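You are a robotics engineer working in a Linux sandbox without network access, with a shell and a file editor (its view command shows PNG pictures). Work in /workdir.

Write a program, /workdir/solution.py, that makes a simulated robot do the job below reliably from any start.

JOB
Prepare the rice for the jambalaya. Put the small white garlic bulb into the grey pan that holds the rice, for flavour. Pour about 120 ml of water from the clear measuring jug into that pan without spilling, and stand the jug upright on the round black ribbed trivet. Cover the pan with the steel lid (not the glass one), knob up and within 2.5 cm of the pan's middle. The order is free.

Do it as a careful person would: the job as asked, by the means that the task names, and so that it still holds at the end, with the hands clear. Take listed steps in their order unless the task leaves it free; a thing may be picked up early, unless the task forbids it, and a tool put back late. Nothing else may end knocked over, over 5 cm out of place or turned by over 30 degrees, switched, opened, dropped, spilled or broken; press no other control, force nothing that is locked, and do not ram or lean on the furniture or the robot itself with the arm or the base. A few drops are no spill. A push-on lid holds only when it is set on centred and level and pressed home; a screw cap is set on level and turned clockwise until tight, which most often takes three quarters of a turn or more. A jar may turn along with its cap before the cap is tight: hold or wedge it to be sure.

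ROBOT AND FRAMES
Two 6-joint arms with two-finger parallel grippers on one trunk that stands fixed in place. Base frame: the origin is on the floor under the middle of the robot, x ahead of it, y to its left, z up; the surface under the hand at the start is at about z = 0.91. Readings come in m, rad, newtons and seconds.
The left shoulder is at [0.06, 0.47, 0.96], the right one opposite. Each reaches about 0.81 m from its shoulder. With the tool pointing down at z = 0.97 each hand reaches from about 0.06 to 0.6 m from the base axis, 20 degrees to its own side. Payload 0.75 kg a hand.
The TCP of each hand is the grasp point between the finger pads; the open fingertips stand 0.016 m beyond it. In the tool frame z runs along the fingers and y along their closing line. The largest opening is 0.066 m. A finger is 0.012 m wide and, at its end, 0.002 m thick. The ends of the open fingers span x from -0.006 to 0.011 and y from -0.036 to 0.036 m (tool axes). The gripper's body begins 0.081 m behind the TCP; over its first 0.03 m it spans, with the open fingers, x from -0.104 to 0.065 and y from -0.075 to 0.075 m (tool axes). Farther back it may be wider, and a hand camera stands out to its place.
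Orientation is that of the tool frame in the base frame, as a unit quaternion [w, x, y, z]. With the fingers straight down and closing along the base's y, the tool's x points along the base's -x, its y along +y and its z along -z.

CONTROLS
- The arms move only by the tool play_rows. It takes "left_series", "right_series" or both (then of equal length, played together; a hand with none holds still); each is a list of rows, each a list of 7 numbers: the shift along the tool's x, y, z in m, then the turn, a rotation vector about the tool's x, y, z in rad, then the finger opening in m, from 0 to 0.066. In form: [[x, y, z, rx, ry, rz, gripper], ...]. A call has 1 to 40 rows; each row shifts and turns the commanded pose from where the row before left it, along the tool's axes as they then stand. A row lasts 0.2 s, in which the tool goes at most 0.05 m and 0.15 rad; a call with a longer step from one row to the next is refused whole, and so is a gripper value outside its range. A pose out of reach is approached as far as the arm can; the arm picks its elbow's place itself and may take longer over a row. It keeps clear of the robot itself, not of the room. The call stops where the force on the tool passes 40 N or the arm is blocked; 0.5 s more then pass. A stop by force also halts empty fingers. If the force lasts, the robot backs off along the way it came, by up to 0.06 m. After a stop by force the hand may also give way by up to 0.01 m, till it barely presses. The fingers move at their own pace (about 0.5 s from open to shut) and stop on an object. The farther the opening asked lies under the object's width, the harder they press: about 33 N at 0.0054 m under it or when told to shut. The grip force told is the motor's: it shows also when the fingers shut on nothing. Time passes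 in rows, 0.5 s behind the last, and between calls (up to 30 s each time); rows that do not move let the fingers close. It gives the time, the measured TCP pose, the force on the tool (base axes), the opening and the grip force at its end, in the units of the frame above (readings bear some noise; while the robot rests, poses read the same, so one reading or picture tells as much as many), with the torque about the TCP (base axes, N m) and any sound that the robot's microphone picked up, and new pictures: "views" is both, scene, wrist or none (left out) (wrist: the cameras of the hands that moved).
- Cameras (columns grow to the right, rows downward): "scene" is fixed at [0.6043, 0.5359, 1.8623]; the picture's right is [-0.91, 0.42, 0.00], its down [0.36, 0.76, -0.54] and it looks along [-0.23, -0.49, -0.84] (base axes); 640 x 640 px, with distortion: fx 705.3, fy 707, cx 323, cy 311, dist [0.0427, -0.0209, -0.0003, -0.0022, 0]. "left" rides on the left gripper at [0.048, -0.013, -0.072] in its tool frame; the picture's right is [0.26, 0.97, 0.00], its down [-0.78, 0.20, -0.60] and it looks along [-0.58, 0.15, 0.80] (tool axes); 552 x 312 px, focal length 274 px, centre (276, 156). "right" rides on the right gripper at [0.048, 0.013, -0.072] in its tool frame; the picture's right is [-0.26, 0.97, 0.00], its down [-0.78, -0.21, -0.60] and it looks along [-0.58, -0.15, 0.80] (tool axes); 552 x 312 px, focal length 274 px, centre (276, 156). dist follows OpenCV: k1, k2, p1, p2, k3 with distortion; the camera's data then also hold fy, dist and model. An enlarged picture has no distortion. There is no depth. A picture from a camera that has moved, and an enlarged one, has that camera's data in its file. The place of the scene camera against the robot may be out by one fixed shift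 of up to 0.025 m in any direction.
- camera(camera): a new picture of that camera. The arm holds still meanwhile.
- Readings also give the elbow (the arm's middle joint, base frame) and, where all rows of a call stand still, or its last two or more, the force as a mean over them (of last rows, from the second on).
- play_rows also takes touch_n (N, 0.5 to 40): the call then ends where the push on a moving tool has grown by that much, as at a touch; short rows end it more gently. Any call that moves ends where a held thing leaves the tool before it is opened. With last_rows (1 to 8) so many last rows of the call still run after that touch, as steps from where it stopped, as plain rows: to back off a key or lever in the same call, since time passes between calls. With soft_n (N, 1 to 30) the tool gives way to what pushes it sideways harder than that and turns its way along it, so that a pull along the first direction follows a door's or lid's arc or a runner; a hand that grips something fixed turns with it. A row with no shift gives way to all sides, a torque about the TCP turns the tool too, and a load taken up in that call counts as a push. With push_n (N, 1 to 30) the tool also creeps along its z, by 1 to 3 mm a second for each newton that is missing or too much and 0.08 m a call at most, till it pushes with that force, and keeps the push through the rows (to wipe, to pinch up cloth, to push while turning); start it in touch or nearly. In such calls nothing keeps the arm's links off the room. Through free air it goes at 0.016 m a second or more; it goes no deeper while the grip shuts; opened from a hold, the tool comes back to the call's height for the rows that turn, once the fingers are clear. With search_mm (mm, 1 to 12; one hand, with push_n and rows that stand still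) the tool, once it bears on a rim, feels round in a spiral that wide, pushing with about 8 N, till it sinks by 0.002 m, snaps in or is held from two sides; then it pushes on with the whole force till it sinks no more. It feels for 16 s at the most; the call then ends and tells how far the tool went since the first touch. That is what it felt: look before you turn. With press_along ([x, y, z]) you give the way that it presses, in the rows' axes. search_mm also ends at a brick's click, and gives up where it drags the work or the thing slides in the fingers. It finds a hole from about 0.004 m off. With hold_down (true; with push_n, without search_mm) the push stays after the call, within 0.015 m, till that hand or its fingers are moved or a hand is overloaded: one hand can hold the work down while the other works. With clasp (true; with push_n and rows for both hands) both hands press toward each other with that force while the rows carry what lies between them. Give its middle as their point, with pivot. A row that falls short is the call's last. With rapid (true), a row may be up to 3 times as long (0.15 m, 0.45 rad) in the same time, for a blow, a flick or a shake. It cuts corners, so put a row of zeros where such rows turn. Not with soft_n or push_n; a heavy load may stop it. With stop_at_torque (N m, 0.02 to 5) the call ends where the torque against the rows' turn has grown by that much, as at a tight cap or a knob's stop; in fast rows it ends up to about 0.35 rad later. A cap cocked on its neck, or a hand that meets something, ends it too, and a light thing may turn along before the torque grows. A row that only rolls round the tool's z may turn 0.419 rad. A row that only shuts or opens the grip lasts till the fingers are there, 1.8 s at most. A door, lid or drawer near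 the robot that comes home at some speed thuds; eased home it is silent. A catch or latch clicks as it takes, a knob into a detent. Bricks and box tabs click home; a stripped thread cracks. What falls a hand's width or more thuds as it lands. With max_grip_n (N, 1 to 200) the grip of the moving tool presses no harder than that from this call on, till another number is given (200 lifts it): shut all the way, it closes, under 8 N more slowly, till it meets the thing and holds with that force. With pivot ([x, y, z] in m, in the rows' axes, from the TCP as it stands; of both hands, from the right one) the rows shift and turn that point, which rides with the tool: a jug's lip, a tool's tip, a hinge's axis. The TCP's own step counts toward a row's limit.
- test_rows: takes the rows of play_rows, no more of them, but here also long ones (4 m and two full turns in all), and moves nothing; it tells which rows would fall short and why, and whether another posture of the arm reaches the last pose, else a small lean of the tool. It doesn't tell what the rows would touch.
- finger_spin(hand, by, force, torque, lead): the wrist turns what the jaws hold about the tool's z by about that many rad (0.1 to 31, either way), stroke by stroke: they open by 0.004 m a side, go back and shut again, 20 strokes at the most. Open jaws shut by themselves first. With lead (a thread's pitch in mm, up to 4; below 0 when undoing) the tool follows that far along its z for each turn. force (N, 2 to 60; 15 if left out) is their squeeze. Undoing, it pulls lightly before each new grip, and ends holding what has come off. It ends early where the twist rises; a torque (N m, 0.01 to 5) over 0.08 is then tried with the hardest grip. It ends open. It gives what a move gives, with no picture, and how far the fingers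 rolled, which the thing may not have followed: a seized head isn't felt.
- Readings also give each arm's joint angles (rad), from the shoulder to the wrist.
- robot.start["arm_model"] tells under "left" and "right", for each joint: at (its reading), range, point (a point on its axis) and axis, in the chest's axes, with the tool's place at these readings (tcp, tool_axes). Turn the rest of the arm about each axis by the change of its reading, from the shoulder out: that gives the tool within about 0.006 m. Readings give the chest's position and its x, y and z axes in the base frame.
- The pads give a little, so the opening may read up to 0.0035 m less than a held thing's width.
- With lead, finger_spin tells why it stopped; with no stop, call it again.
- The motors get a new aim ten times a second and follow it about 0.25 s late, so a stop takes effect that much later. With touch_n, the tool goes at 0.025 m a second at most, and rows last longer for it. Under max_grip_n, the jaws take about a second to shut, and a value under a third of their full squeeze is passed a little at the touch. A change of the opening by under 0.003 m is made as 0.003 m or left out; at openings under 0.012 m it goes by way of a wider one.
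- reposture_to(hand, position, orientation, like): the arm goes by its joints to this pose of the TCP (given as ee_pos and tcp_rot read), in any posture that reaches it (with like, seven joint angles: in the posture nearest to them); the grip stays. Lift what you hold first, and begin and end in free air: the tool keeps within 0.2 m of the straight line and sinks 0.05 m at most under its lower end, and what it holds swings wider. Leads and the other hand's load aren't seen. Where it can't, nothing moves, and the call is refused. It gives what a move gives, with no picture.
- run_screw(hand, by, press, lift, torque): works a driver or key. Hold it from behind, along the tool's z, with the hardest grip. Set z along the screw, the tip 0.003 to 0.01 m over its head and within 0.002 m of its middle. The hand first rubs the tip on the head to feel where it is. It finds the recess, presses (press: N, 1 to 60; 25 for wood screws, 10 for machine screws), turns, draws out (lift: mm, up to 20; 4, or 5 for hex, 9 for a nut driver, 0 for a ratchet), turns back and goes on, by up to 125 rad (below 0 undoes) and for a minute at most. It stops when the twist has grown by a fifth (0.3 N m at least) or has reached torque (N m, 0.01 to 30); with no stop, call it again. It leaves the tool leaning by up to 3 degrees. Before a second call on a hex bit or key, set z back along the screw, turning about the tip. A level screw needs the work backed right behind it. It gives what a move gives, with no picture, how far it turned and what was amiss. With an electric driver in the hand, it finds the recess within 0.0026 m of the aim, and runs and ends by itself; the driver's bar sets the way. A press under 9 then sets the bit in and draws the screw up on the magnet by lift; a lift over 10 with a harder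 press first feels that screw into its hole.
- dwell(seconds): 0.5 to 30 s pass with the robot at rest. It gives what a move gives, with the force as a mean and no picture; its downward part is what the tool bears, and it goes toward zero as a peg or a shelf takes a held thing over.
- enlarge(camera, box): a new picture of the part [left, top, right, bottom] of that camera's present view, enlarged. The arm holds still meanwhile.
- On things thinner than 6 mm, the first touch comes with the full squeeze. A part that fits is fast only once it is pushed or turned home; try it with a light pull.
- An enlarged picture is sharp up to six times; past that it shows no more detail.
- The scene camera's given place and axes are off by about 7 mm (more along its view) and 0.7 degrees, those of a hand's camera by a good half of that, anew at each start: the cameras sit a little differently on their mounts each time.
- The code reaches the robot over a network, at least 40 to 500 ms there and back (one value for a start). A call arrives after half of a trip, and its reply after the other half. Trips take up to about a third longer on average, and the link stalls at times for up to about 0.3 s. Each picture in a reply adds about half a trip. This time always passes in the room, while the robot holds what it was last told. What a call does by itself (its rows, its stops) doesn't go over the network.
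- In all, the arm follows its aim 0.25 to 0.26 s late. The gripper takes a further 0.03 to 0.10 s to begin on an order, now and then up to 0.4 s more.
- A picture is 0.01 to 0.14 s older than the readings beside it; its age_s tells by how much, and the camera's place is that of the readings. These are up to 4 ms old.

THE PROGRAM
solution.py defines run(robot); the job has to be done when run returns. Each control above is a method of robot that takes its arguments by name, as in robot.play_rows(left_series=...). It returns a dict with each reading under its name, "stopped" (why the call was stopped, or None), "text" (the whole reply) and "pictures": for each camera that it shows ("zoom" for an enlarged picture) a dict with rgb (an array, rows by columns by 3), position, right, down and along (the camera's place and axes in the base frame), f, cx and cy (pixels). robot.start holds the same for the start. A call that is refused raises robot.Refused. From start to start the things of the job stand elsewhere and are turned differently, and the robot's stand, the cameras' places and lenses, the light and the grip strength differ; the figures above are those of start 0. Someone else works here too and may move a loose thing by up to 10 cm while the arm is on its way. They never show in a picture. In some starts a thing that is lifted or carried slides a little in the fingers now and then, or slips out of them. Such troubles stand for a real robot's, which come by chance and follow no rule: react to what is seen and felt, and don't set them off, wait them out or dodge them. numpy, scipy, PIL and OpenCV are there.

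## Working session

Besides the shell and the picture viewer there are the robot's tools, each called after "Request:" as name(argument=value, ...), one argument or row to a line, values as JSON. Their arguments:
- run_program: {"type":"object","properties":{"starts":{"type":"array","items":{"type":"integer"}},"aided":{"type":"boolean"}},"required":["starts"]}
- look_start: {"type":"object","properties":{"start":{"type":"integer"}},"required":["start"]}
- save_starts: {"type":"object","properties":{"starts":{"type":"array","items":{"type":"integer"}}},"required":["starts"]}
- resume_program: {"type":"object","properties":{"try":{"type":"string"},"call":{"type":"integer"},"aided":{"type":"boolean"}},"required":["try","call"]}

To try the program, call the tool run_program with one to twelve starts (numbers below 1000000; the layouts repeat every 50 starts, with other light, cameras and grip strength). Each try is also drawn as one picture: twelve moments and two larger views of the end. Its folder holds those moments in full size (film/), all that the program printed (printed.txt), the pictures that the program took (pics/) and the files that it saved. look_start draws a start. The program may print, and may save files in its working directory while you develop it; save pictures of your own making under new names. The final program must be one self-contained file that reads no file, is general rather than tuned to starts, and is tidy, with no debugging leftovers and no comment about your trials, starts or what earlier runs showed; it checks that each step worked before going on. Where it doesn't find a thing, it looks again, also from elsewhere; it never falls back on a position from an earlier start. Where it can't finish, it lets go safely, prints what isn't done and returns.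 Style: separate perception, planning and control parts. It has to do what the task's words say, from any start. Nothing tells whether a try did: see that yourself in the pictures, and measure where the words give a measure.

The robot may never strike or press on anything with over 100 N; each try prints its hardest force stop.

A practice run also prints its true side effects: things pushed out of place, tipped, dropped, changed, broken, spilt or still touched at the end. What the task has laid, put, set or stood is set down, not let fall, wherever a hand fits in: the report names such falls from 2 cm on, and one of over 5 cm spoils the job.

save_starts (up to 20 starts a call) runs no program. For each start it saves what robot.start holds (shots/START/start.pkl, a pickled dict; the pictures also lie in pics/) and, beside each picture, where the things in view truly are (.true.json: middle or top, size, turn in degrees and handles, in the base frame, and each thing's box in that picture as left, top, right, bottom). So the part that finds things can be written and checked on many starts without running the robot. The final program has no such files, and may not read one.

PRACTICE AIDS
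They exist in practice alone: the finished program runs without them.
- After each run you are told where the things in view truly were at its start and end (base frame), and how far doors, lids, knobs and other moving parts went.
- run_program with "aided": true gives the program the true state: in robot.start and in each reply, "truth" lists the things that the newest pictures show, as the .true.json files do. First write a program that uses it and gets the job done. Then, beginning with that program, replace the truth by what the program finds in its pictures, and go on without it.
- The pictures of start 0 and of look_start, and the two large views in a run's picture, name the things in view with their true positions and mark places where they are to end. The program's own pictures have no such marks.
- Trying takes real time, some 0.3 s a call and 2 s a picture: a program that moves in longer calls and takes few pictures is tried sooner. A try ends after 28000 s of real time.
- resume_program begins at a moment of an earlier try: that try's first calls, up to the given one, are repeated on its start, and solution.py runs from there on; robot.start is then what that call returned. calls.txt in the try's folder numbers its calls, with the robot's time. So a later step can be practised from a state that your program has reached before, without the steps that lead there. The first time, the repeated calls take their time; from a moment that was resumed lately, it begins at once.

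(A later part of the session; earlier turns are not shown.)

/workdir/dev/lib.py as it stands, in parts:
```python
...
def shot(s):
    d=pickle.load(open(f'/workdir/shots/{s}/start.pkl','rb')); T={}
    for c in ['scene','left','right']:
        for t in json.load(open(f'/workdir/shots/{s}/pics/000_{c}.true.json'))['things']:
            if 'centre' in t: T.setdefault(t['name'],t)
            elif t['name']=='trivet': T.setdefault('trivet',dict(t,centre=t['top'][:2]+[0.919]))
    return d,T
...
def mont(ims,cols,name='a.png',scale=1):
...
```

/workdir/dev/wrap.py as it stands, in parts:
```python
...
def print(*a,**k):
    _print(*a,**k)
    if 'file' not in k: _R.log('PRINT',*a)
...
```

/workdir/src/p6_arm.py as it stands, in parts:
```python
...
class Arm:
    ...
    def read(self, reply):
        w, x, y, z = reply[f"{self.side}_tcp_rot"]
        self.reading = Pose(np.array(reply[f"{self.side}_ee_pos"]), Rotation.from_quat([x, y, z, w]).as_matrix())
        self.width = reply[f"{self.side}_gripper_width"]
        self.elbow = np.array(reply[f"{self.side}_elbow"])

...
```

```bash
cd /workdir && cat src/p1_engine.py; cat dev/lib.py dev/fits.py dev/wide.py; ls runs | tail -20
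```

```text
# ======================================================================================
# Perception: pictures and outline fitting
# ======================================================================================

GROUP = 4  # neighbouring outline points that are judged together


class View:
    """One picture, with the camera that took it."""

    def __init__(self, picture, camera=None):
        self.rgb = picture["rgb"].astype(np.float32)
        self.height, self.width = self.rgb.shape[:2]
        self.camera = camera or self.reported_camera(picture)
        self.focal = np.array([picture["f"], picture.get("fy", picture["f"])])
        self.centre = np.array([picture["cx"], picture["cy"]]) - 0.5
        self.distortion = picture.get("dist")
        self.usable = np.zeros((self.height, self.width), np.float32)
        self.usable[3:-3, 3:-3] = 1
        grey = self.rgb.mean(axis=2)
        red, green, blue = np.moveaxis(self.rgb, 2, 0)
        self.layers = {"light": np.log(grey + 25),
                       "teal": (0.75 * green + 0.25 * blue - red) / (grey + 40),
                       "warm": (red - blue) / (grey + 40)}
        self.slopes = {}

    @staticmethod
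    def reported_camera(picture):
        axes = np.column_stack([picture["right"], picture["down"], picture["along"]])
        return Pose(np.array(picture["position"], float), Rotation.from_matrix(axes).as_matrix())

    def project(self, points):
        local = (points - self.camera.at) @ self.camera.axes
        flat = local[..., :2] / np.maximum(local[..., 2:], 1e-3)
        if self.distortion is not None:
            k1, k2, p1, p2, k3 = self.distortion
            x, y = np.moveaxis(np.clip(flat, -1.2, 1.2), -1, 0)
            r2 = x * x + y * y
            gain = r2 * (k1 + r2 * (k2 + r2 * k3))
            flat = flat + np.stack([x * gain + 2 * p1 * x * y + p2 * (r2 + 2 * x * x),
                                    y * gain + 2 * p2 * x * y + p1 * (r2 + 2 * y * y)], axis=-1)
        return flat * self.focal + self.centre

    def place_of(self, pixel, height):
        """Where the ray through a pixel passes a height."""
        ray = self.camera.axes @ [*((pixel - self.centre) / self.focal), 1.0]
        return self.camera.at + ray * (height - self.camera.at[2]) / min(ray[2], -1e-3)

    def pixels_per_metre(self, point):
        return self.focal[0] / max((point - self.camera.at) @ self.camera.axes[:, 2], 0.02)

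    @staticmethod
    def sample(image, pixels):
        rows = pixels.reshape(-1, pixels.shape[-2], 2).astype(np.float32)
        parts = [cv2.remap(image, rows[i:i + 30000], None, cv2.INTER_LINEAR) for i in range(0, len(rows), 30000)]
        return np.concatenate(parts).reshape(pixels.shape[:-1] + image.shape[2:])

    def shows(self, pixels):
        return self.sample(self.usable, pixels) > 0.99

    def frames(self, points, margin):
        """Which points lie in the picture or within a margin around it."""
        pixels, size = self.project(points), np.array([self.width, self.height])
        return (np.abs(pixels - size / 2) < size / 2 + margin).all(axis=-1)

    def hide(self, points):
        """Ignore the part of the picture that a convex body covers."""
        ahead = points[(points - self.camera.at) @ self.camera.axes[:, 2] > 0.01]
        if len(ahead) > 2:
            hull = cv2.convexHull(np.clip(self.project(ahead), -5000, 5000).round().astype(np.int32))
            cv2.fillConvexPoly(self.usable, hull, 0)
            cv2.polylines(self.usable, [hull], True, 0, 7)

    def slope(self, layer, blur, pixels, normals):
        """First and second derivative of a layer across an outline, in units of the blur."""
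        if (layer, blur) not in self.slopes:
            smooth = cv2.GaussianBlur(self.layers[layer], (0, 0), blur)
            dy, dx = np.gradient(smooth)
            xx = cv2.Sobel(smooth, -1, 2, 0, ksize=1)
            yy = cv2.Sobel(smooth, -1, 0, 2, ksize=1)
            self.slopes[layer, blur] = (np.dstack([dx, dy]) * (2.5 * blur),
                                        np.dstack([xx, np.gradient(dx, axis=0), yy]) * (2.5 * blur ** 2))
        first, second = (self.sample(image, pixels) for image in self.slopes[layer, blur])
        nx, ny = normals[..., 0], normals[..., 1]
        return (first[..., 0] * nx + first[..., 1] * ny,
                second[..., 0] * nx * nx + 2 * second[..., 1] * nx * ny + second[..., 2] * ny * ny)

    def contrast(self, kind, blur, pixels, normals, pool=lambda values: values):
        """How well the picture shows an edge of this kind; 1 is just distinct."""
        step, bend = map(pool, self.slope("light", blur, pixels, normals))
        if kind == "dark inside":
            return np.maximum(step, 0) / 0.2
        if kind == "finger":
            return np.maximum(step, -0.7 * step) / 0.11
        if kind == "step":
            return np.abs(step) / 0.06
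        if kind == "glint":
            return np.maximum(-bend, 0) / 0.03
        if kind == "glass":
            return np.hypot(step, bend) / 0.03
        if kind == "water":
            fading = -pool(self.slope("teal", blur, pixels, normals)[0])
            return np.maximum(fading / 0.02 + np.minimum(np.abs(step), 0.15) / 0.15, 0)
        fading = -pool(self.slope("warm", blur, pixels, normals)[0])
        return np.maximum(fading / 0.03 + np.minimum(np.abs(step), 0.3) / 0.2, 0)


def clarity(contrast):
    return contrast ** 2 / (1 + contrast ** 2)


def outward(pixels):
    """Normals of a pictured curve; they point out of a circle that runs anticlockwise seen from above."""
    tangent = np.gradient(pixels, axis=-2)
    tangent /= np.linalg.norm(tangent, axis=-1, keepdims=True) + 1e-9
    return np.stack([-tangent[..., 1], tangent[..., 0]], axis=-1)


def match(view, curves, blur, shifts, rotations=np.eye(3), stride=GROUP):
    """Mean clarity of an outline, given as (kind, points) pairs, in each of many places."""
    total, shown, count = 0, 0, 0
    for kind, points in curves:
        pixels = view.project(points[::stride] @ np.swapaxes(rotations, -1, -2) + shifts[:, None])
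        visible = view.shows(pixels)
        total = total + (clarity(view.contrast(kind, blur, pixels, outward(pixels))) * visible).sum(axis=1)
        shown = shown + visible.sum(axis=1)
        count += pixels.shape[1]
    return total / np.maximum(shown, 0.6 * count)


def peaks(places, scores, apart, count):
    """The best places that lie apart from each other."""
    scores, found = scores.copy(), []
    for _ in range(min(count, len(scores))):
        best = np.argmax(scores)
        if scores[best] > 0:
            found.append(places[best])
        scores[np.linalg.norm(places - places[best], axis=1) < apart] = 0
    return found


def nearest_edges(view, kind, pixels, normals, reach, blur):
    """For each group of outline points: how far across it the best edge lies, and its clarity."""
    across = np.arange(-np.ceil(2 * reach + 1), np.ceil(2 * reach + 1) + 0.1, 0.5 * blur)
    probes = pixels[:, None] + normals[:, None] * across[:, None]

    def pool(values):
        return values.reshape(-1, GROUP, len(across)).mean(axis=1)

    contrast = view.contrast(kind, blur, probes, normals[:, None], pool)
    visible = pool(view.shows(probes)) == 1
    left, middle, right = contrast[:, :-2], contrast[:, 1:-1], contrast[:, 2:]
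    summit = (middle > left) & (middle >= right) & visible[:, 1:-1]
    merit = summit * middle / (2 + middle) * np.exp(-0.5 * (across[1:-1] / reach) ** 2)
    chosen = np.arange(len(merit)), merit.argmax(axis=1)
    left, middle, right = left[chosen], middle[chosen], right[chosen]
    fine = np.clip(0.5 * (right - left) / np.maximum(2 * middle - left - right, 1e-9), -0.5, 0.5)
    in_sight = visible[:, len(across) // 2]
    return across[1:-1][chosen[1]] + fine * 0.5 * blur, clarity(middle) * summit[chosen] * in_sight, in_sight


@dataclass
class Sighting:
    pose: Pose
    support: float  # the share of the visible outline that lies on clear edges
    shown: float  # the share of the outline that is in the picture
    snugness: float  # like the support, but counting only edges that lie right on the outline

    @property
    def merit(self):
        return self.support * min(1.0, self.shown / 0.6)

    def beats(self, least):
        """Whether the support is enough; the less is shown, the more it takes."""
        return self.shown > 0.15 and self.support > least + 0.3 * max(0.6 - self.shown, 0)


def fit_outline(view, curves, pose, spread, reach, slack=1.0, pivot=None):
    """Shift and turn a rigid outline, given in its own frame, until it lies on edges of the picture.

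    spread tells how far it is expected from pose (three shifts, three turns), reach how many
    pixels off it may begin, and slack how many it may stay off for want of a perfect model.
    """
    points = np.concatenate([curve for _, curve in curves])
    ends = np.cumsum([len(curve) for _, curve in curves])[:-1]
    pivot = pose(points.mean(axis=0)) if pivot is None else pivot
    spread, offset = np.asarray(spread, float), np.zeros(6)

    def placed(offset):
        return pose.turned(turn(offset[3:] * spread[3:]), pivot).shifted(offset[:3] * spread[:3])

    for width in [*np.geomspace(max(reach, 1.5 * slack), 1.5 * slack, 6), 1.5 * slack]:
        pixels = view.project(placed(offset)(points))
        parts = np.split(pixels, ends)
        normals = [outward(part) for part in parts]
        edges = [nearest_edges(view, kind, part, normal, width, 2.0 if width > 4 else 1.0)
                 for (kind, _), part, normal in zip(curves, parts, normals)]
        gaps, weights, seen = (np.concatenate(part) for part in zip(*edges))
        moves = np.stack([view.project(placed(offset + 0.01 * axis)(points)) - pixels for axis in np.eye(6)])
        jacobian = (moves * np.concatenate(normals)).sum(axis=2).reshape(6, -1, GROUP).mean(axis=2).T / 0.01
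        step, noise = np.zeros(6), 0.6 * width
        for _ in range(5):
            trust = weights / (1 + ((gaps - jacobian @ step) / noise) ** 2) ** 2 / noise ** 2
            information = jacobian.T @ (jacobian * trust[:, None]) + np.eye(6)
            step = np.linalg.solve(information, jacobian.T @ (trust * gaps) - offset)
        offset += step
    shares, misfit = weights / max(seen.sum(), 1), np.abs(gaps) / slack
    return Sighting(placed(offset), shares @ (misfit < 1.5), seen.mean(), shares @ np.exp(-misfit ** 2))
import sys,glob,pickle,json,time
import numpy as np
np.set_printoptions(precision=4,suppress=True,linewidth=200)
for f in sorted(glob.glob('/workdir/src/p*.py')): exec(compile(open(f).read(),f,'exec'))
def shot(s):
    d=pickle.load(open(f'/workdir/shots/{s}/start.pkl','rb')); T={}
    for c in ['scene','left','right']:
        for t in json.load(open(f'/workdir/shots/{s}/pics/000_{c}.true.json'))['things']:
            if 'centre' in t: T.setdefault(t['name'],t)
            elif t['name']=='trivet': T.setdefault('trivet',dict(t,centre=t['top'][:2]+[0.919]))
    return d,T
def tool_of(r,side):
    q=r[side+'_tcp_rot']; return Pose(np.array(r[side+'_ee_pos']),Rotation.from_quat([*q[1:],q[0]]).as_matrix())
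def draw(view,curves,scale=1,crop=None,col=(0,0,255),im=None,every=2):
    if im is None: im=cv2.resize(view.rgb[...,::-1].astype(np.uint8),None,fx=scale,fy=scale,interpolation=cv2.INTER_CUBIC)
    for k,p in curves:
        for u,v in ((view.project(p)[::every]+0.5)*scale-0.5).round().astype(int):
            if 0<=u<im.shape[1] and 0<=v<im.shape[0]: im[v,u]=col; im[min(v+1,im.shape[0]-1),u]=col
    return im
def mont(ims,cols,name='a.png',scale=1):
    rows=[]
    for k in range(0,len(ims),cols):
        r=ims[k:k+cols]; H=max(i.shape[0] for i in r)
        rows.append(np.hstack([np.pad(i,((0,H-i.shape[0]),(0,0),(0,0))) for i in r]))
    W=max(r.shape[1] for r in rows)
    im=np.vstack([np.pad(r,((0,0),(0,W-r.shape[1]),(0,0))) for r in rows])
    if scale!=1: im=cv2.resize(im,None,fx=scale,fy=scale,interpolation=cv2.INTER_AREA)
    cv2.imwrite('/workdir/pics/'+name,im)
def calls(run): return pickle.load(open(f'/workdir/runs/{run}/calls.pkl','rb'))
def truths(r):
    T={}
    for t in r.get('truth',[]):
        if 'centre' in t: T.setdefault(t['name'],t)
    return T
def true_pose(T,name):
    t=T[name]; c=np.array(t['centre'],float); c[2]=t.get('foot_top_z',[0.91])[0]; a=rad(t['yaw'])
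    if name=='measuring jug': c=c-0.013*level_direction(a)
    return Pose(c,yawed(a))
def flank(eye,heights,radii,kind):
    slope=np.gradient(radii,heights); rho=np.hypot(eye[0],eye[1])
    half=np.arccos(np.clip((radii+slope*(eye[2]-heights))/rho,-1,1)); out=[]
    for s in (1,-1):
        a=bearing(eye)+s*half; p=np.column_stack([radii*np.cos(a),radii*np.sin(a),heights]); out.append((kind,p[::s]))
    return out
def mount_of(st,side):
    p=st['pictures'][side]; M=tool_of(st,side).inverse()@View.reported_camera(p); v=View(p,M); c=finger_outline(0.066)
    g=np.mgrid[-12:13:1.5,-12:13:1.5,-8:9:4].reshape(3,-1).T/1000
    f=fit_outline(v,c,Pose(g[match(v,c,2.0,g).argmax()],np.eye(3)),[0.005]*3+[0.007]*3,6)
    return f.pose.inverse()@M
def handview(r,last,side,M):
    T=tool_of(last,side); v=View(r['pictures'][side],T@M)
    for sd in(1,-1): v.hide(T(np.vstack([finger_corners(last[side+'_gripper_width'],sd,z) for z in(0.016,-0.045,-0.07)])))
    return v,T
def fitview(C,f):
    st,cs,_=C; r=[c for c in cs if c[0]==f['n']][0][3]; p=list(r['pictures'].values())[0]
    v=View(p,Pose(*f['cam'])); v.usable=f['usable'].astype(np.float32); return v
def showfit(C,f,scale=1,pose=None):
    v=fitview(C,f)
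    if f['who']=='register':
        im=cv2.resize((v.rgb[...,::-1]*(0.6+0.4*v.usable[...,None])).astype(np.uint8),None,fx=scale,fy=scale,interpolation=cv2.INTER_CUBIC)
        cs=[(k,Pose(*P)(q)) for sh,P in f['things'].items() for k,q in globals()[sh].curves(v,Pose(*P))]
        draw(v,cs,scale,im=im,col=(255,0,0),every=4); P=pose or (f['pose'] and Pose(*f['pose']))
        if P: draw(v,[(k,P(q)) for k,q in cs],scale,im=im)
        cv2.putText(im,f"{f['n']} reg {f['merit'] and round(f['merit'],2)}",(4,14),0,0.5,(0,255,0),1); return im
    if f['who']=='fingers':
        g=Pose(*f['guess']); cs=finger_silhouette(g.inverse()(v.camera.at),f['opening'])
        im=cv2.resize((v.rgb[...,::-1]*(0.6+0.4*v.usable[...,None])).astype(np.uint8),None,fx=scale,fy=scale,interpolation=cv2.INTER_CUBIC)
        draw(v,[(k,g(p)) for k,p in cs],scale,im=im,col=(255,0,0),every=3)
        if f['pose']: draw(v,[(k,Pose(*f['pose'])(p)) for k,p in cs],scale,im=im,every=1)
        cv2.putText(im,f"{f['n']} fingers",(4,14),0,0.5,(0,255,0),1); return im
    S=globals()[f['shape']]; g=Pose(*f['guess'])
    im=cv2.resize((v.rgb[...,::-1]*(0.6+0.4*v.usable[...,None])).astype(np.uint8),None,fx=scale,fy=scale,interpolation=cv2.INTER_CUBIC)
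    draw(v,[(k,g(p)) for k,p in S.curves(v,g)],scale,im=im,col=(255,0,0),every=3)
    P=pose or (f['pose'] and Pose(*f['pose']))
    if P: draw(v,[(k,P(p)) for k,p in S.curves(v,P)],scale,im=im,col=(0,0,255),every=2)
    cv2.putText(im,f"{f['n']} {f['who']} {f['merit'] and round(f['merit'],2)}",(4,14),0,0.5,(0,255,0),1); return im
# fits.py cols scale run:n,n,n ...
exec(open('/workdir/dev/lib.py').read())
ims=[]
for a in sys.argv[3:]:
    run,ns=a.split(':'); C=calls(run)
    for f in C[2]:
        if (ns.isalpha() and (ns==f['who'] or ns.upper()==f['shape'])) or str(f['n']) in ns.split(','): ims.append(showfit(C,f,float(sys.argv[2])))
mont(ims,int(sys.argv[1]))
import sys; A=sys.argv[:]; sys.argv=A[:1]
exec(open('/workdir/dev/plan.py').read())
for name in A[1].split(','):
  t0=time.time(); out=[]; tints=[]; bt=[]
  for s in range(int(A[2]),int(A[3])):
    d,T=shot(s); pic=d['pictures']['scene']; v=View(pic); w=World(); sc=SceneCamera(type('R',(),{'start':d}),w,[])
    f=locate(v,PAN,true_pose(T,'rice pan'),0.045,0.03,0.015); w.poses[PAN]=sc.level_by(f.pose); off=w[PAN].at-true_pose(T,'rice pan').at
    if name=='jars':
        J=spice_jars(sc.view_of(pic)); K=spice_jars(View(d['pictures']['right'])); o=np.array(T['oregano jar']['centre'][:2] if 'oregano jar' in T else [9,9])
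        e=lambda J,off:min([np.hypot(j.x-off[0]-o[0],j.y-off[1]-o[1]) for j in J]+[9.99])
        out.append(f'{s}:{e(J,off)*1000:.0f}/{e(K,0*off)*1000:.0f}'+''.join(f'(FALSE {j.x:.2f},{j.y:.2f})' for j in J+K if j.x<0.8 and -0.38<j.y<0.6)); continue
    for n in ('steel lid','trivet','measuring jug','garlic bulb'):
        if n==name: break
        w.poses[N[n]]=true_pose(T,n).shifted(off)
    sh=N[name]; sh=JUG_BODY if sh is JUG else sh; P=true_pose(T,name).shifted(off); v=sc.view_of(pic)
    c=w.candidates(v,sh,0.008,0.012)
    good=[i for i,f in enumerate(c) if level_distance(f.pose.at,P.at)<0.025]; bad=[f.merit for f in c if level_distance(f.pose.at,P.at)>=0.025]
    if not good or good[0]>0 or c[0].merit<0.55: out.append(f'{s}:'+('MISS' if not good else f"#{good[0]} {c[good[0]].merit:.2f}")+f'/{max(bad+[0]):.2f}')
    if sh is JUG_BODY:
        tt=lambda p:(lambda t:(0.75*t[1]+0.25*t[2])/t[0])(tint(v,p(disc(0.03,0.03)),p(circle(0.1,0.0))))
        if good: tints.append(tt(c[good[0]].pose))
        bt+=[tt(f.pose) for f in c if level_distance(f.pose.at,P.at)>0.1]
  print(name,'%.1fs'%((time.time()-t0)/(int(A[3])-int(A[2]))),' | '.join(out))
  if tints: print(np.sort(tints).round(3),np.percentile(bt,[10,50,75,90,100]))
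019_start0
019_start1
019_start18
019_start26
019_start27
019_start48
019_start5
019_start8
020_start102
020_start103
020_start104
020_start106
020_start109
020_start112
020_start113
020_start114
020_start115
020_start116
020_start117
020_start119
```

```bash
cd /workdir && cat runs/020_start103/log.txt | head -70 | cut -c1-220; ls runs/020_start103/pics | head -40; cat dev/wrap.py
```

```text
[4 5s] confirm pan sup 0.88/0.70/1.00 shift [0, 0, 0] turn [-0.2  0.6  0. ] tilt 0.7 true [-6, -10, -13] t0
[6 5s] confirm steel lid sup 0.85/0.80/1.00 shift [-1, -3, 7] turn [ 0.3 -0.2  0. ] tilt 0.4 true [-5, -16, 7] t0
[8 5s] confirm trivet sup 0.80/0.76/1.00 shift [0, -2, 5] turn [ 0.3 -0.3  0. ] tilt 0.4 true [-4, -14, 5] t0
[10 5s] confirm jug sup 0.87/0.80/1.00 shift [-1, -3, 0] turn [ 0.1 -0.4 98.3] tilt 0.4 true [-6, -12, 0] t0 y0
[10 5s] water 287.4 keeps at 61.13
[12 5s] confirm garlic sup 0.53/0.47/1.00 shift [-3, -15, 9] turn [-0. -0. -0.] tilt 0.1 true [350, -313, 9] t0
[15 18s] home_in pan sup 0.90/0.75/0.85 shift [-9, -4, 1] turn [-2.6  2.2 -0. ] tilt 3.4 
[16 18s] register sup 0.77/0.61 tcp [-2, -3, 0] turn [ 0.4 -0.2  1.3]
[17 18s] drift pan sup 0.90/0.70/1.00 shift [0, 0, 0] turn [ 0.  0. -0.] tilt 0.0 true [-6, -10, 0] t0
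[18 18s] confirm garlic sup 0.55/0.48/1.00 shift [-4, -9, 12] turn [-0.1  0.  -0. ] tilt 0.1 true [349, -315, 12] t0
[20 27s] home_in garlic sup 0.37/0.30/1.00 REJECTED shift [43, -44, -3] turn [ 0. -0. -0.] tilt 0.0 
[21 27s] drift garlic sup 0.53/0.45/1.00 shift [0, 0, 0] turn [-0. -0.  0.] tilt 0.0 true [353, -306, 0] t0
[21 27s] plan the garlic inf None
[21 27s] PRINT Trying again, because there is no clear way to the garlic.
[22 27s] confirm garlic sup 0.52/0.46/1.00 shift [0, 0, 0] turn [-0.1 -0.  -0. ] tilt 0.1 true [353, -306, 0] t0
[24 30s] home_in garlic sup 0.41/0.34/1.00 shift [44, -40, 0] turn [-0.  0.  0.] tilt 0.0 
[24 30s] plan the garlic inf None
[24 30s] PRINT Trying again, because there is no clear way to the garlic.
[25 30s] confirm garlic sup 0.53/0.48/1.00 shift [-4, -9, 11] turn [-0.1 -0.  -0. ] tilt 0.1 true [349, -315, 11] t0
[27 33s] home_in garlic sup 0.48/0.29/1.00 shift [44, -45, -4] turn [0. 0. 0.] tilt 0.0 
[27 33s] plan the garlic inf None
[27 33s] PRINT Trying again, because there is no clear way to the garlic.
[28 33s] confirm garlic sup 0.53/0.47/1.00 shift [0, 0, 0] turn [-0. -0. -0.] tilt 0.1 true [353, -306, 0] t0
[30 37s] home_in garlic sup 0.45/0.30/1.00 shift [47, -43, -2] turn [0. 0. 0.] tilt 0.0 
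[30 37s] plan the garlic inf None
[30 37s] PRINT Trying again, because there is no clear way to the garlic.
[31 37s] confirm garlic sup 0.53/0.47/1.00 shift [-4, -9, 12] turn [-0.1 -0.  -0. ] tilt 0.1 true [349, -315, 12] t0
[33 40s] home_in garlic sup 0.46/0.33/1.00 shift [45, -43, -3] turn [0. 0. 0.] tilt 0.0 
[33 40s] plan the garlic inf None
[33 40s] PRINT Stopping, because there is no clear way to the garlic. Not done: put the garlic into the pan, pour the water and stand the jug on the trivet, cover the pan.
000_left.json
000_left.png
000_right.json
000_right.png
000_scene.json
000_scene.png
004_scene.json
004_scene.png
005_zoom.json
005_zoom.png
006_scene.json
006_scene.png
007_zoom.json
007_zoom.png
008_scene.json
008_scene.png
009_zoom.json
009_zoom.png
010_scene.json
010_scene.png
011_zoom.json
011_zoom.png
012_scene.json
012_scene.png
013_zoom.json
013_zoom.png
014_right.json
014_right.png
017_left.json
017_left.png
018_left.json
018_left.png
019_zoom.json
019_zoom.png
020_zoom.json
020_zoom.png
023_left.json
023_left.png
024_zoom.json
024_zoom.png


# ---------------- development wrapper
import pickle, time, traceback
np.set_printoptions(precision=4, suppress=True, linewidth=200)
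_TN={'pan':'rice pan','steel lid':'steel lid','trivet':'trivet','garlic':'garlic bulb','jug':'measuring jug'}
class _Rec:
    def __init__(s,robot): s.robot=robot; s.start=robot.start; s.Refused=robot.Refused; s.n=0; s.calls=[]; s.fits=[]; s.T={}; s.t=0; s.note(robot.start); s.f=open('log.txt','w')
    def note(s,r):
        seen=set()
        for t in r.get('truth',[]):
            if 'centre' in t and t['name'] not in seen: s.T[t['name']]=t; seen.add(t['name'])
        s.t=r.get('time_s',s.t)
    def log(s,*a): print(f'[{s.n} {s.t:.0f}s]',*a,file=s.f,flush=True)
    def __getattr__(s,name):
        def f(**kw):
            t0=time.time(); r=getattr(s.robot,name)(**kw); s.n+=1; s.note(r); s.calls.append((s.n,name,kw,dict(r),time.time()-t0))
            extra=[l for l in r['text'].split('\n') if not l.startswith(('left_','right_','time_s','chest','left joints','right joints','stops so far','taken')) and 'of its own' not in l]
            if extra: s.log(name,extra)
            return r
        return f
def _true(name):
    t=_R.T.get(_TN[name])
    if t is None: return None
    c=np.array(t['centre'],float); c[2]=t['foot_top_z'][0]; a=rad(t['yaw'])
    if name=='jug': c=c-0.013*level_direction(a)
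    return Pose(c,yawed(a)),t['tilt']
_mm=lambda v:np.round(np.asarray(v)*1000).astype(int).tolist()
def _note(view,shape,guess,s,least,who,t0,args=None):
    _R.fits.append(dict(n=_R.n,who=who,shape=[k for k in('JUG','JUG_BODY','PAN','LID','TRIVET','GARLIC') if globals()[k] is shape][0],cam=(view.camera.at,view.camera.axes),usable=view.usable>0,guess=(guess.at,guess.axes),args=args,pose=s and (s.pose.at,s.pose.axes),merit=s and s.merit,truth=_R.T.get(_TN[shape.name])))
    if s is None: _R.log(who,shape.name,'NONE'); return None
    tr=_true(shape.name); h=UP*shape.height/2
    _R.log(who,shape.name,f'sup {s.support:.2f}/{s.snugness:.2f}/{s.shown:.2f}{"" if s.beats(least) else " REJECTED"} shift',_mm(s.pose(h)-guess(h)),'turn',np.degrees(rotvec_of(s.pose.axes@guess.axes.T)).round(1),f'tilt {np.degrees(s.pose.tilt):.1f}',(f'true {_mm(s.pose.at-tr[0].at)} t{tr[1]}'+(f' y{np.degrees(wrapped(s.pose.yaw-tr[0].yaw)):.0f}' if shape is JUG else '')) if tr and who!='home_in' else '')
_locate=locate
def locate(view,shape,guess,across,vertical,tilt,least=0.45,swing=np.pi):
    who=traceback.extract_stack(limit=2)[0].name
    if who=='locate': return _locate(view,shape,guess,across,vertical,tilt,least)
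    t0=time.time(); s=_locate(view,shape,guess,across,vertical,tilt,least,swing)
    _note(view,shape,guess,s or _locate(view,shape,guess,across,vertical,tilt,-1.0,swing),least if s else 2,who,t0,(across,vertical,tilt,least,swing))
    return s
_refine=refine
def refine(view,shape,pose,*a,**k):
    s=_refine(view,shape,pose,*a,**k)
    if traceback.extract_stack(limit=2)[0].name=='drift': _note(view,shape,pose,s,shape.least_support,'drift',0)
    return s
_register=register
def register(view,things,tcp,angle):
    s=_register(view,things,tcp,angle)
    _R.fits.append(dict(n=_R.n,who='register',shape=None,cam=(view.camera.at,view.camera.axes),usable=view.usable>0,things={k:(things[globals()[k]].at,things[globals()[k]].axes) for k in('JUG','PAN','LID','TRIVET','GARLIC') if globals()[k] in things},tcp=tcp,angle=angle,pose=s and (s.pose.at,s.pose.axes),merit=s and s.merit))
    _R.log('register',s and f'sup {s.support:.2f}/{s.shown:.2f} tcp {_mm(s.pose.inverse()(tcp)-tcp)} turn {np.degrees(rotvec_of(s.pose.axes.T)).round(1)}')
    return s
_sf=sight_fingers
def sight_fingers(view,tool,opening,across):
    P=_sf(view,tool,opening,across)
    _R.fits.append(dict(n=_R.n,who='fingers',shape=None,cam=(view.camera.at,view.camera.axes),usable=view.usable>0,guess=(tool.at,tool.axes),opening=opening,pose=P and (P.at,P.axes),merit=None))
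    _R.log('fingers',P and f'in tool {_mm(tool.inverse()(P.at))} turn {np.degrees(rotvec_of(tool.axes.T@P.axes)).round(1)}'); return P
_gs=garlic_shows_in
def garlic_shows_in(view,pan):
    r=_gs(view,pan); _R.log('garlic shows',r); return r
_wi=water_in
def water_in(view,jug,**k):
    r=_wi(view,jug,**k)
    if 'step' not in k: _R.log('water %.1f keeps at %.2f'%(r,np.degrees(tilt_keeping(r))))
    return r
def _traced(cls,name,after):
    f=getattr(cls,name)
    def g(self,*a,**k):
        try: r=f(self,*a,**k)
        except Exception as e: _R.log(name,'raised',repr(e)); raise
        _R.log(name,after(self,a,r)); return r
    setattr(cls,name,g)
_traced(Arm,'settle',lambda s,a,r:f'{s.side} left {_mm(a[0].at-s.tool.at)} {np.degrees(s.tool.gap_to(a[0])[1]):.1f}deg q2 {_mm(s.leads.edges[:,1])} offset {_mm(s.offset)} twist {np.degrees(rotvec_of(s.twist)).round(1)}')
_traced(Arm,'grip',lambda s,a,r:f'{a[0].shape.name} rim={a[0].grip is BY_RIM} width {s.width} truth {_R.T.get(_TN[a[0].shape.name],{}).get("centre")}')
_traced(Arm,'lower',lambda s,a,r:f'left {_mm(a[0].at-s.tool.at)} truth {_R.T.get(_TN[s.load.shape.name],{}).get("centre")}')
_traced(Arm,'release',lambda s,a,r:f'width {s.width} tool {s.tool.at}')
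_traced(Job,'tip',lambda s,a,r:f'aimed {np.degrees(a[1]):.2f} reached {np.degrees(r):.2f}')
_ro=Job.route_of
def _route_of(plan,purpose):
    g=plan.route[-1] if plan.route else None
    _R.log('plan',purpose,f'{plan.cost:.2f}',g and f'{g.at} heading {np.degrees(wrapped(bearing(g.axes[:,1])-np.pi/2)):.0f} lean {np.degrees(np.arccos(-g.axes[2,2])):.0f}'); return _ro(plan,purpose)
Job.route_of=staticmethod(_route_of)
_print=print
def print(*a,**k):
    _print(*a,**k)
    if 'file' not in k: _R.log('PRINT',*a)
_run=run
def run(robot):
    global _R
    _R=_Rec(robot)
    try: (_MAIN if '_MAIN' in globals() else _run)(_R)
    except Exception: print(traceback.format_exc())
    finally: pickle.dump((_R.start,_R.calls,_R.fits),open('calls.pkl','wb'))
```

View /workdir/shots/3/pics/000_scene.png

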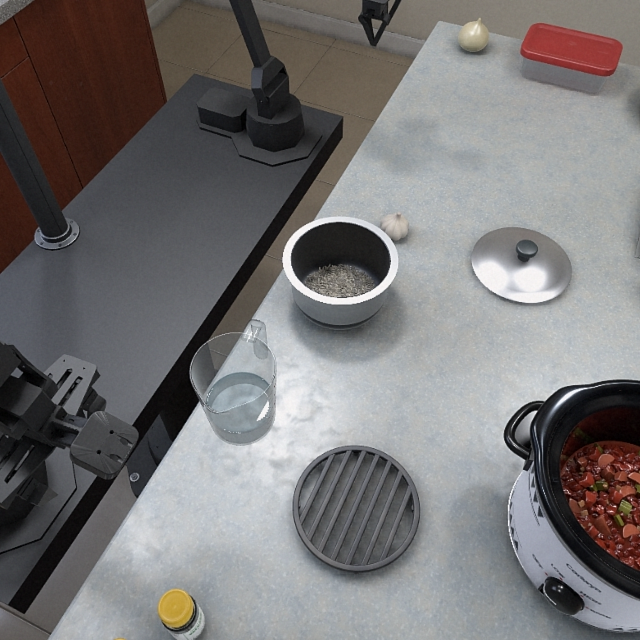

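```bash
cd /workdir && python3 - <<'E'
exec(open('dev/lib.py').read())
a=cv2.imread('runs/020_start103/pics/012_scene.png'); b=cv2.imread('runs/020_start103/pics/013_zoom.png')
print(a.shape,b.shape); mont([a,b],2)
print(open('runs/020_start103/pics/012_scene.json').read()[:600])
E
```

```text
(640, 640, 3) (640, 640, 3)
{"position": [0.5152, -0.709, 1.7296], "right": [0.9949, 0.1006, 0.0], "down": [0.0733, -0.7254, -0.6844], "along": [-0.0688, 0.6809, -0.7291], "f": 683.8, "cx": 323.0, "cy": 311.0, "fy": 685.4, "dist": [0.0427, -0.0209, -0.0003, -0.0022, 0], "model": "radial", "age_s": 0.06}
```

View /workdir/pics/a.png

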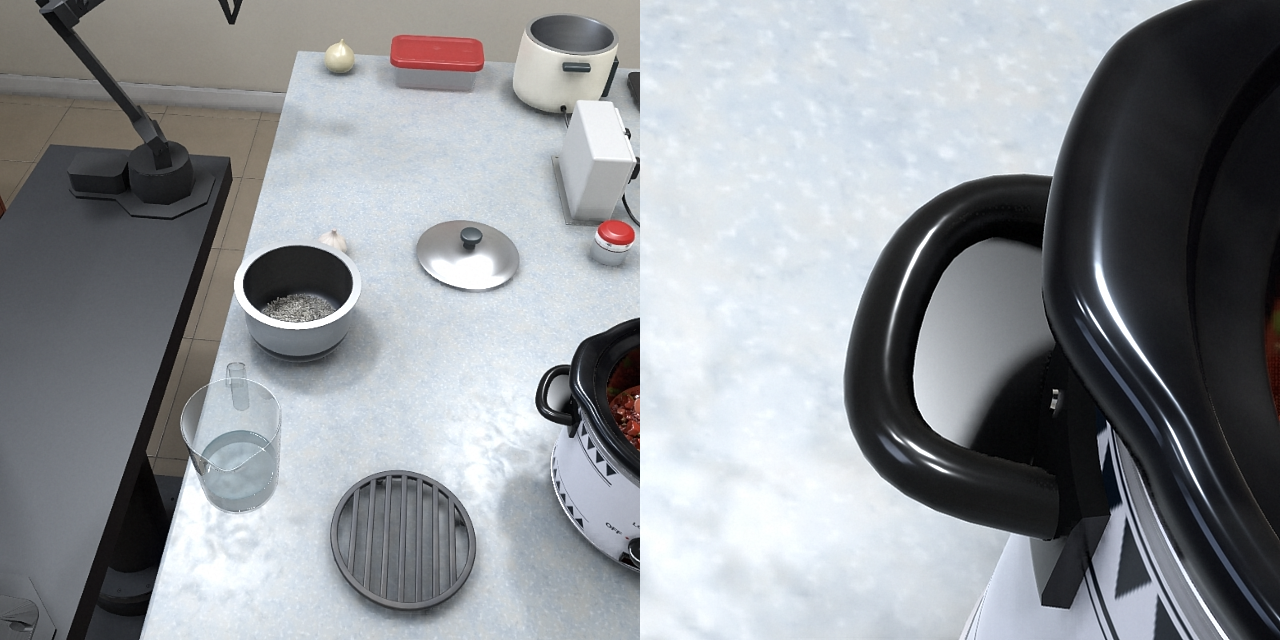

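```bash
cd /workdir && for r in runs/01[6-9]_* runs/020_*; do echo -n "$(basename $r): "; grep -E "(confirm|home_in) garlic" $r/log.txt | head -7 | sed -E 's/.*\] (c|h)[a-z_]* garlic sup ([0-9.]+)\/([0-9.]+)\/([0-9.]+)( REJ)?.*/\1\2\/\3\/\4\5/; s/0\././g' | tr '\n' ' '; echo; done; python3 - <<'E'
exec(open('dev/lib.py').read())
P={}
for s in range(50):
    d,T=shot(s)
    for n in ('garlic bulb','rice pan','steel lid','trivet','measuring jug'):
        if n in T: P.setdefault(n,[]).append(T[n]['centre'][:2])
for n,p in P.items(): p=np.array(p); print(n,len(p),p.min(0),p.max(0))
E
```

```text
016_start0: [12 6s] confirm garlic sup .73/1.00 shift [1, 1, 2] turn [-.1  .1  . ] tilt .2 true [-15, 10, 2] t0 [14 6s] confirm garlic sup .73/1.00 shift [3, 4, 14] turn [-.1  .  -. ] tilt .1 true [-13, 14, 14] t0 [16 24s] home_in garlic sup .81/1.00 shift [4, 11, 4] turn [-. -. -.] tilt .0  [18 28s] home_in garlic sup .78/1.00 shift [5, -11, -2] turn [. . .] tilt .0  [19 28s] home_in garlic sup .78/1.00 shift [0, 0, -2] turn [-. -.  .] tilt .0  [21 31s] home_in garlic sup .79/1.00 shift [1, -2, 1] turn [ .  . -.] tilt .0  [24 36s] home_in garlic sup .86/.92 shift [1, -1, -1] turn [ . -.  .] tilt .0  
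016_start15: [12 5s] confirm garlic sup .69/1.00 shift [0, -18, 13] turn [ .2  .1 -. ] tilt .2 true [-16, -38, 13] t0 [14 5s] confirm garlic sup .73/1.00 shift [1, -17, 14] turn [.2 .1 . ] tilt .2 true [-16, -39, 14] t0 [16 22s] home_in garlic sup .85/1.00 shift [5, 16, 10] turn [ . -. -.] tilt .0  [18 26s] home_in garlic sup .85/1.00 shift [3, 7, -1] turn [-.  .  .] tilt .0  [19 26s] home_in garlic sup .85/1.00 shift [1, 0, -1] turn [-. -.  .] tilt .0  [21 29s] home_in garlic sup .90/1.00 shift [1, 2, -2] turn [ . -.  .] tilt .0  [25 35s] home_in garlic sup .91/.88 shift [1, 0, -2] turn [ . -.  .] tilt .0  
016_start27: [12 5s] confirm garlic sup .88/1.00 shift [12, -5, 14] turn [.1 .2 . ] tilt .2 true [15, -48, 14] t0 [14 5s] confirm garlic sup .88/1.00 shift [12, -4, 15] turn [.1 .2 . ] tilt .2 true [15, -48, 15] t0 [16 20s] home_in garlic sup .80/1.00 shift [-7, 44, 13] turn [. . .] tilt .0  [18 23s] home_in garlic sup .84/.71 shift [-1, 6, -8] turn [ . -.  .] tilt .0  [19 23s] home_in garlic sup .84/.71 shift [0, 0, 0] turn [ . -.  .] tilt .0  [21 26s] home_in garlic sup .90/1.00 shift [0, -3, -3] turn [ .  . -.] tilt .0  [25 31s] home_in garlic sup .92/.92 shift [0, -2, -1] turn [ . -. -.] tilt .0  
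016_start7: [12 5s] confirm garlic sup .82/1.00 shift [11, -1, 14] turn [.  .1 . ] tilt .1 true [33, 11, 14] t0 [14 5s] confirm garlic sup .82/1.00 shift [11, -1, 14] turn [ .   .1 -. ] tilt .1 true [33, 11, 14] t0 [16 20s] home_in garlic sup .83/1.00 shift [-27, 4, 8] turn [ .  . -.] tilt .0  [18 23s] home_in garlic sup .79/.83 shift [0, -7, -9] turn [ . -. -.] tilt .0  [19 23s] home_in garlic sup .79/.79 shift [-1, 0, 1] turn [ .  . -.] tilt .0  [22 27s] home_in garlic sup .82/1.00 shift [-1, -7, -2] turn [ . -.  .] tilt .0  [25 31s] home_in garlic sup .77/1.00 shift [3, -5, -3] turn [ . -. -.] tilt .0  
017_start0: c.73/.59/1.00 c.72/.58/1.00 h.80/.62/1.00 h.77/.64/1.00 h.83/.70/1.00 h.81/.70/.96 
017_start15: c.73/.56/1.00 c.73/.57/1.00 h.85/.68/1.00 h.82/.65/1.00 h.90/.73/1.00 h.91/.77/1.00 
017_start27: c.88/.50/1.00 c.77/.51/1.00 h.84/.66/1.00 h.80/.69/.79 h.86/.69/1.00 h.88/.70/.92 
017_start7: c.82/.66/1.00 c.82/.66/1.00 h.76/.58/1.00 h.82/.66/.83 h.86/.65/1.00 h.88/.65/1.00 
018_start0: c.73/.59/1.00 c.72/.58/1.00 h.80/.63/1.00 h.77/.64/1.00 h.83/.70/1.00 h.79/.69/.88 
018_start10: c.83/.58/1.00 c.82/.59/1.00 h.83/.66/1.00 h.84/.67/1.00 h.86/.71/1.00 h.91/.78/.92 
018_start11: c.77/.67/.71 c.78/.67/.71 h.84/.66/1.00 h.81/.62/.67 h.89/.68/1.00 h.90/.78/.96 
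018_start21: c.83/.58/.62 c.82/.57/.62 h.77/.63/1.00 h.85/.68/.92 h.85/.69/1.00 h.88/.75/.88 
018_start26: c.82/.68/1.00 c.81/.68/1.00 h.84/.68/1.00 h.81/.63/.92 h.88/.70/1.00 h.87/.74/.88 
018_start27: c.88/.50/1.00 c.84/.50/1.00 h.86/.66/1.00 h.84/.70/.79 h.90/.72/1.00 h.88/.72/.92 
018_start30: c.63/.49/1.00 c.64/.50/1.00 h.76/.57/1.00 h.75/.62/.75 h.82/.70/1.00 h.81/.65/.88 
018_start8: c.82/.62/1.00 c.82/.64/1.00 c.83/.60/1.00 c.83/.55/1.00 c.71/.53/1.00 [32 26s] home_in garlic NONE c.83/.62/1.00 
019_start0: c.73/.59/1.00 c.72/.58/1.00 h.76/.61/1.00 h.70/.58/1.00 h.83/.68/1.00 h.76/.65/.92 
019_start1: c.71/.53/1.00 c.71/.53/1.00 h.82/.68/1.00 h.74/.57/.88 h.89/.69/1.00 h.84/.68/1.00 
019_start18: c.82/.56/1.00 c.82/.56/1.00 h.80/.65/1.00 h.83/.70/.62 h.90/.69/.83 h.83/.69/.92 
019_start26: c.82/.67/1.00 c.81/.68/1.00 h.83/.63/1.00 h.86/.65/1.00 h.92/.72/1.00 h.84/.68/1.00 
019_start27: c.88/.50/1.00 c.84/.50/1.00 h.82/.63/1.00 h.84/.71/.75 h.90/.74/1.00 h.87/.71/.92 
019_start48: c.83/.57/1.00 c.85/.58/1.00 h.81/.70/1.00 h.85/.67/.71 h.90/.71/1.00 h.91/.68/.92 
019_start5: c.76/.61/1.00 c.76/.60/1.00 h.84/.70/1.00 h.85/.67/.79 h.87/.71/.88 h.91/.72/.88 
019_start8: c.50/.36/1.00 c.50/.34/1.00 c.89/.72/.38 c.88/.70/.38 h.79/.66/1.00 h.82/.67/1.00 h.84/.70/1.00 
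020_start102: c.83/.58/1.00 c.82/.57/1.00 h.80/.60/1.00 h.78/.58/.92 h.85/.64/1.00 h.87/.72/.88 c.74/.50/.75 
020_start103: c.53/.47/1.00 c.55/.48/1.00 h.37/.30/1.00 REJ c.52/.46/1.00 h.41/.34/1.00 c.53/.48/1.00 h.48/.29/1.00 
020_start104: c.87/.66/1.00 c.88/.66/1.00 h.85/.68/1.00 h.87/.71/.67 h.91/.71/1.00 h.92/.73/.92 
020_start106: c.66/.51/1.00 c.65/.52/1.00 h.82/.67/1.00 h.86/.73/.88 h.83/.70/1.00 h.92/.73/.96 
020_start109: c.82/.62/1.00 c.82/.64/1.00 h.86/.69/1.00 h.80/.63/.83 h.88/.70/1.00 h.88/.72/1.00 
020_start112: c.80/.61/1.00 c.84/.62/1.00 h.83/.68/1.00 h.81/.62/.88 h.89/.73/1.00 h.92/.74/.92 
020_start113: c.74/.55/1.00 c.70/.56/1.00 h.82/.68/1.00 h.83/.69/.83 h.78/.69/1.00 h.83/.71/.88 
020_start114: c.73/.48/1.00 c.73/.46/1.00 h.80/.64/1.00 h.85/.70/.71 h.85/.69/1.00 h.88/.71/1.00 
020_start115: c.80/.63/1.00 c.80/.64/1.00 h.85/.64/1.00 h.79/.66/.83 h.87/.71/1.00 h.91/.76/1.00 
020_start116: c.82/.64/1.00 c.80/.61/1.00 h.82/.71/1.00 h.75/.62/.92 h.84/.66/1.00 h.87/.68/.96 
020_start117: c.81/.62/1.00 c.83/.62/1.00 h.77/.62/1.00 h.80/.59/1.00 h.90/.68/1.00 h.85/.66/.88 
020_start119: c.79/.48/1.00 c.75/.49/1.00 h.75/.66/1.00 h.83/.71/.79 h.86/.70/1.00 h.91/.75/1.00 
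garlic bulb 50 [0.309 0.069] [0.532 0.356]
rice pan 50 [ 0.373 -0.101] [0.599 0.131]
steel lid 50 [0.463 0.07 ] [0.738 0.417]
trivet 50 [ 0.556 -0.366] [ 0.69 -0.14]
measuring jug 50 [ 0.338 -0.36 ] [ 0.496 -0.086]
```

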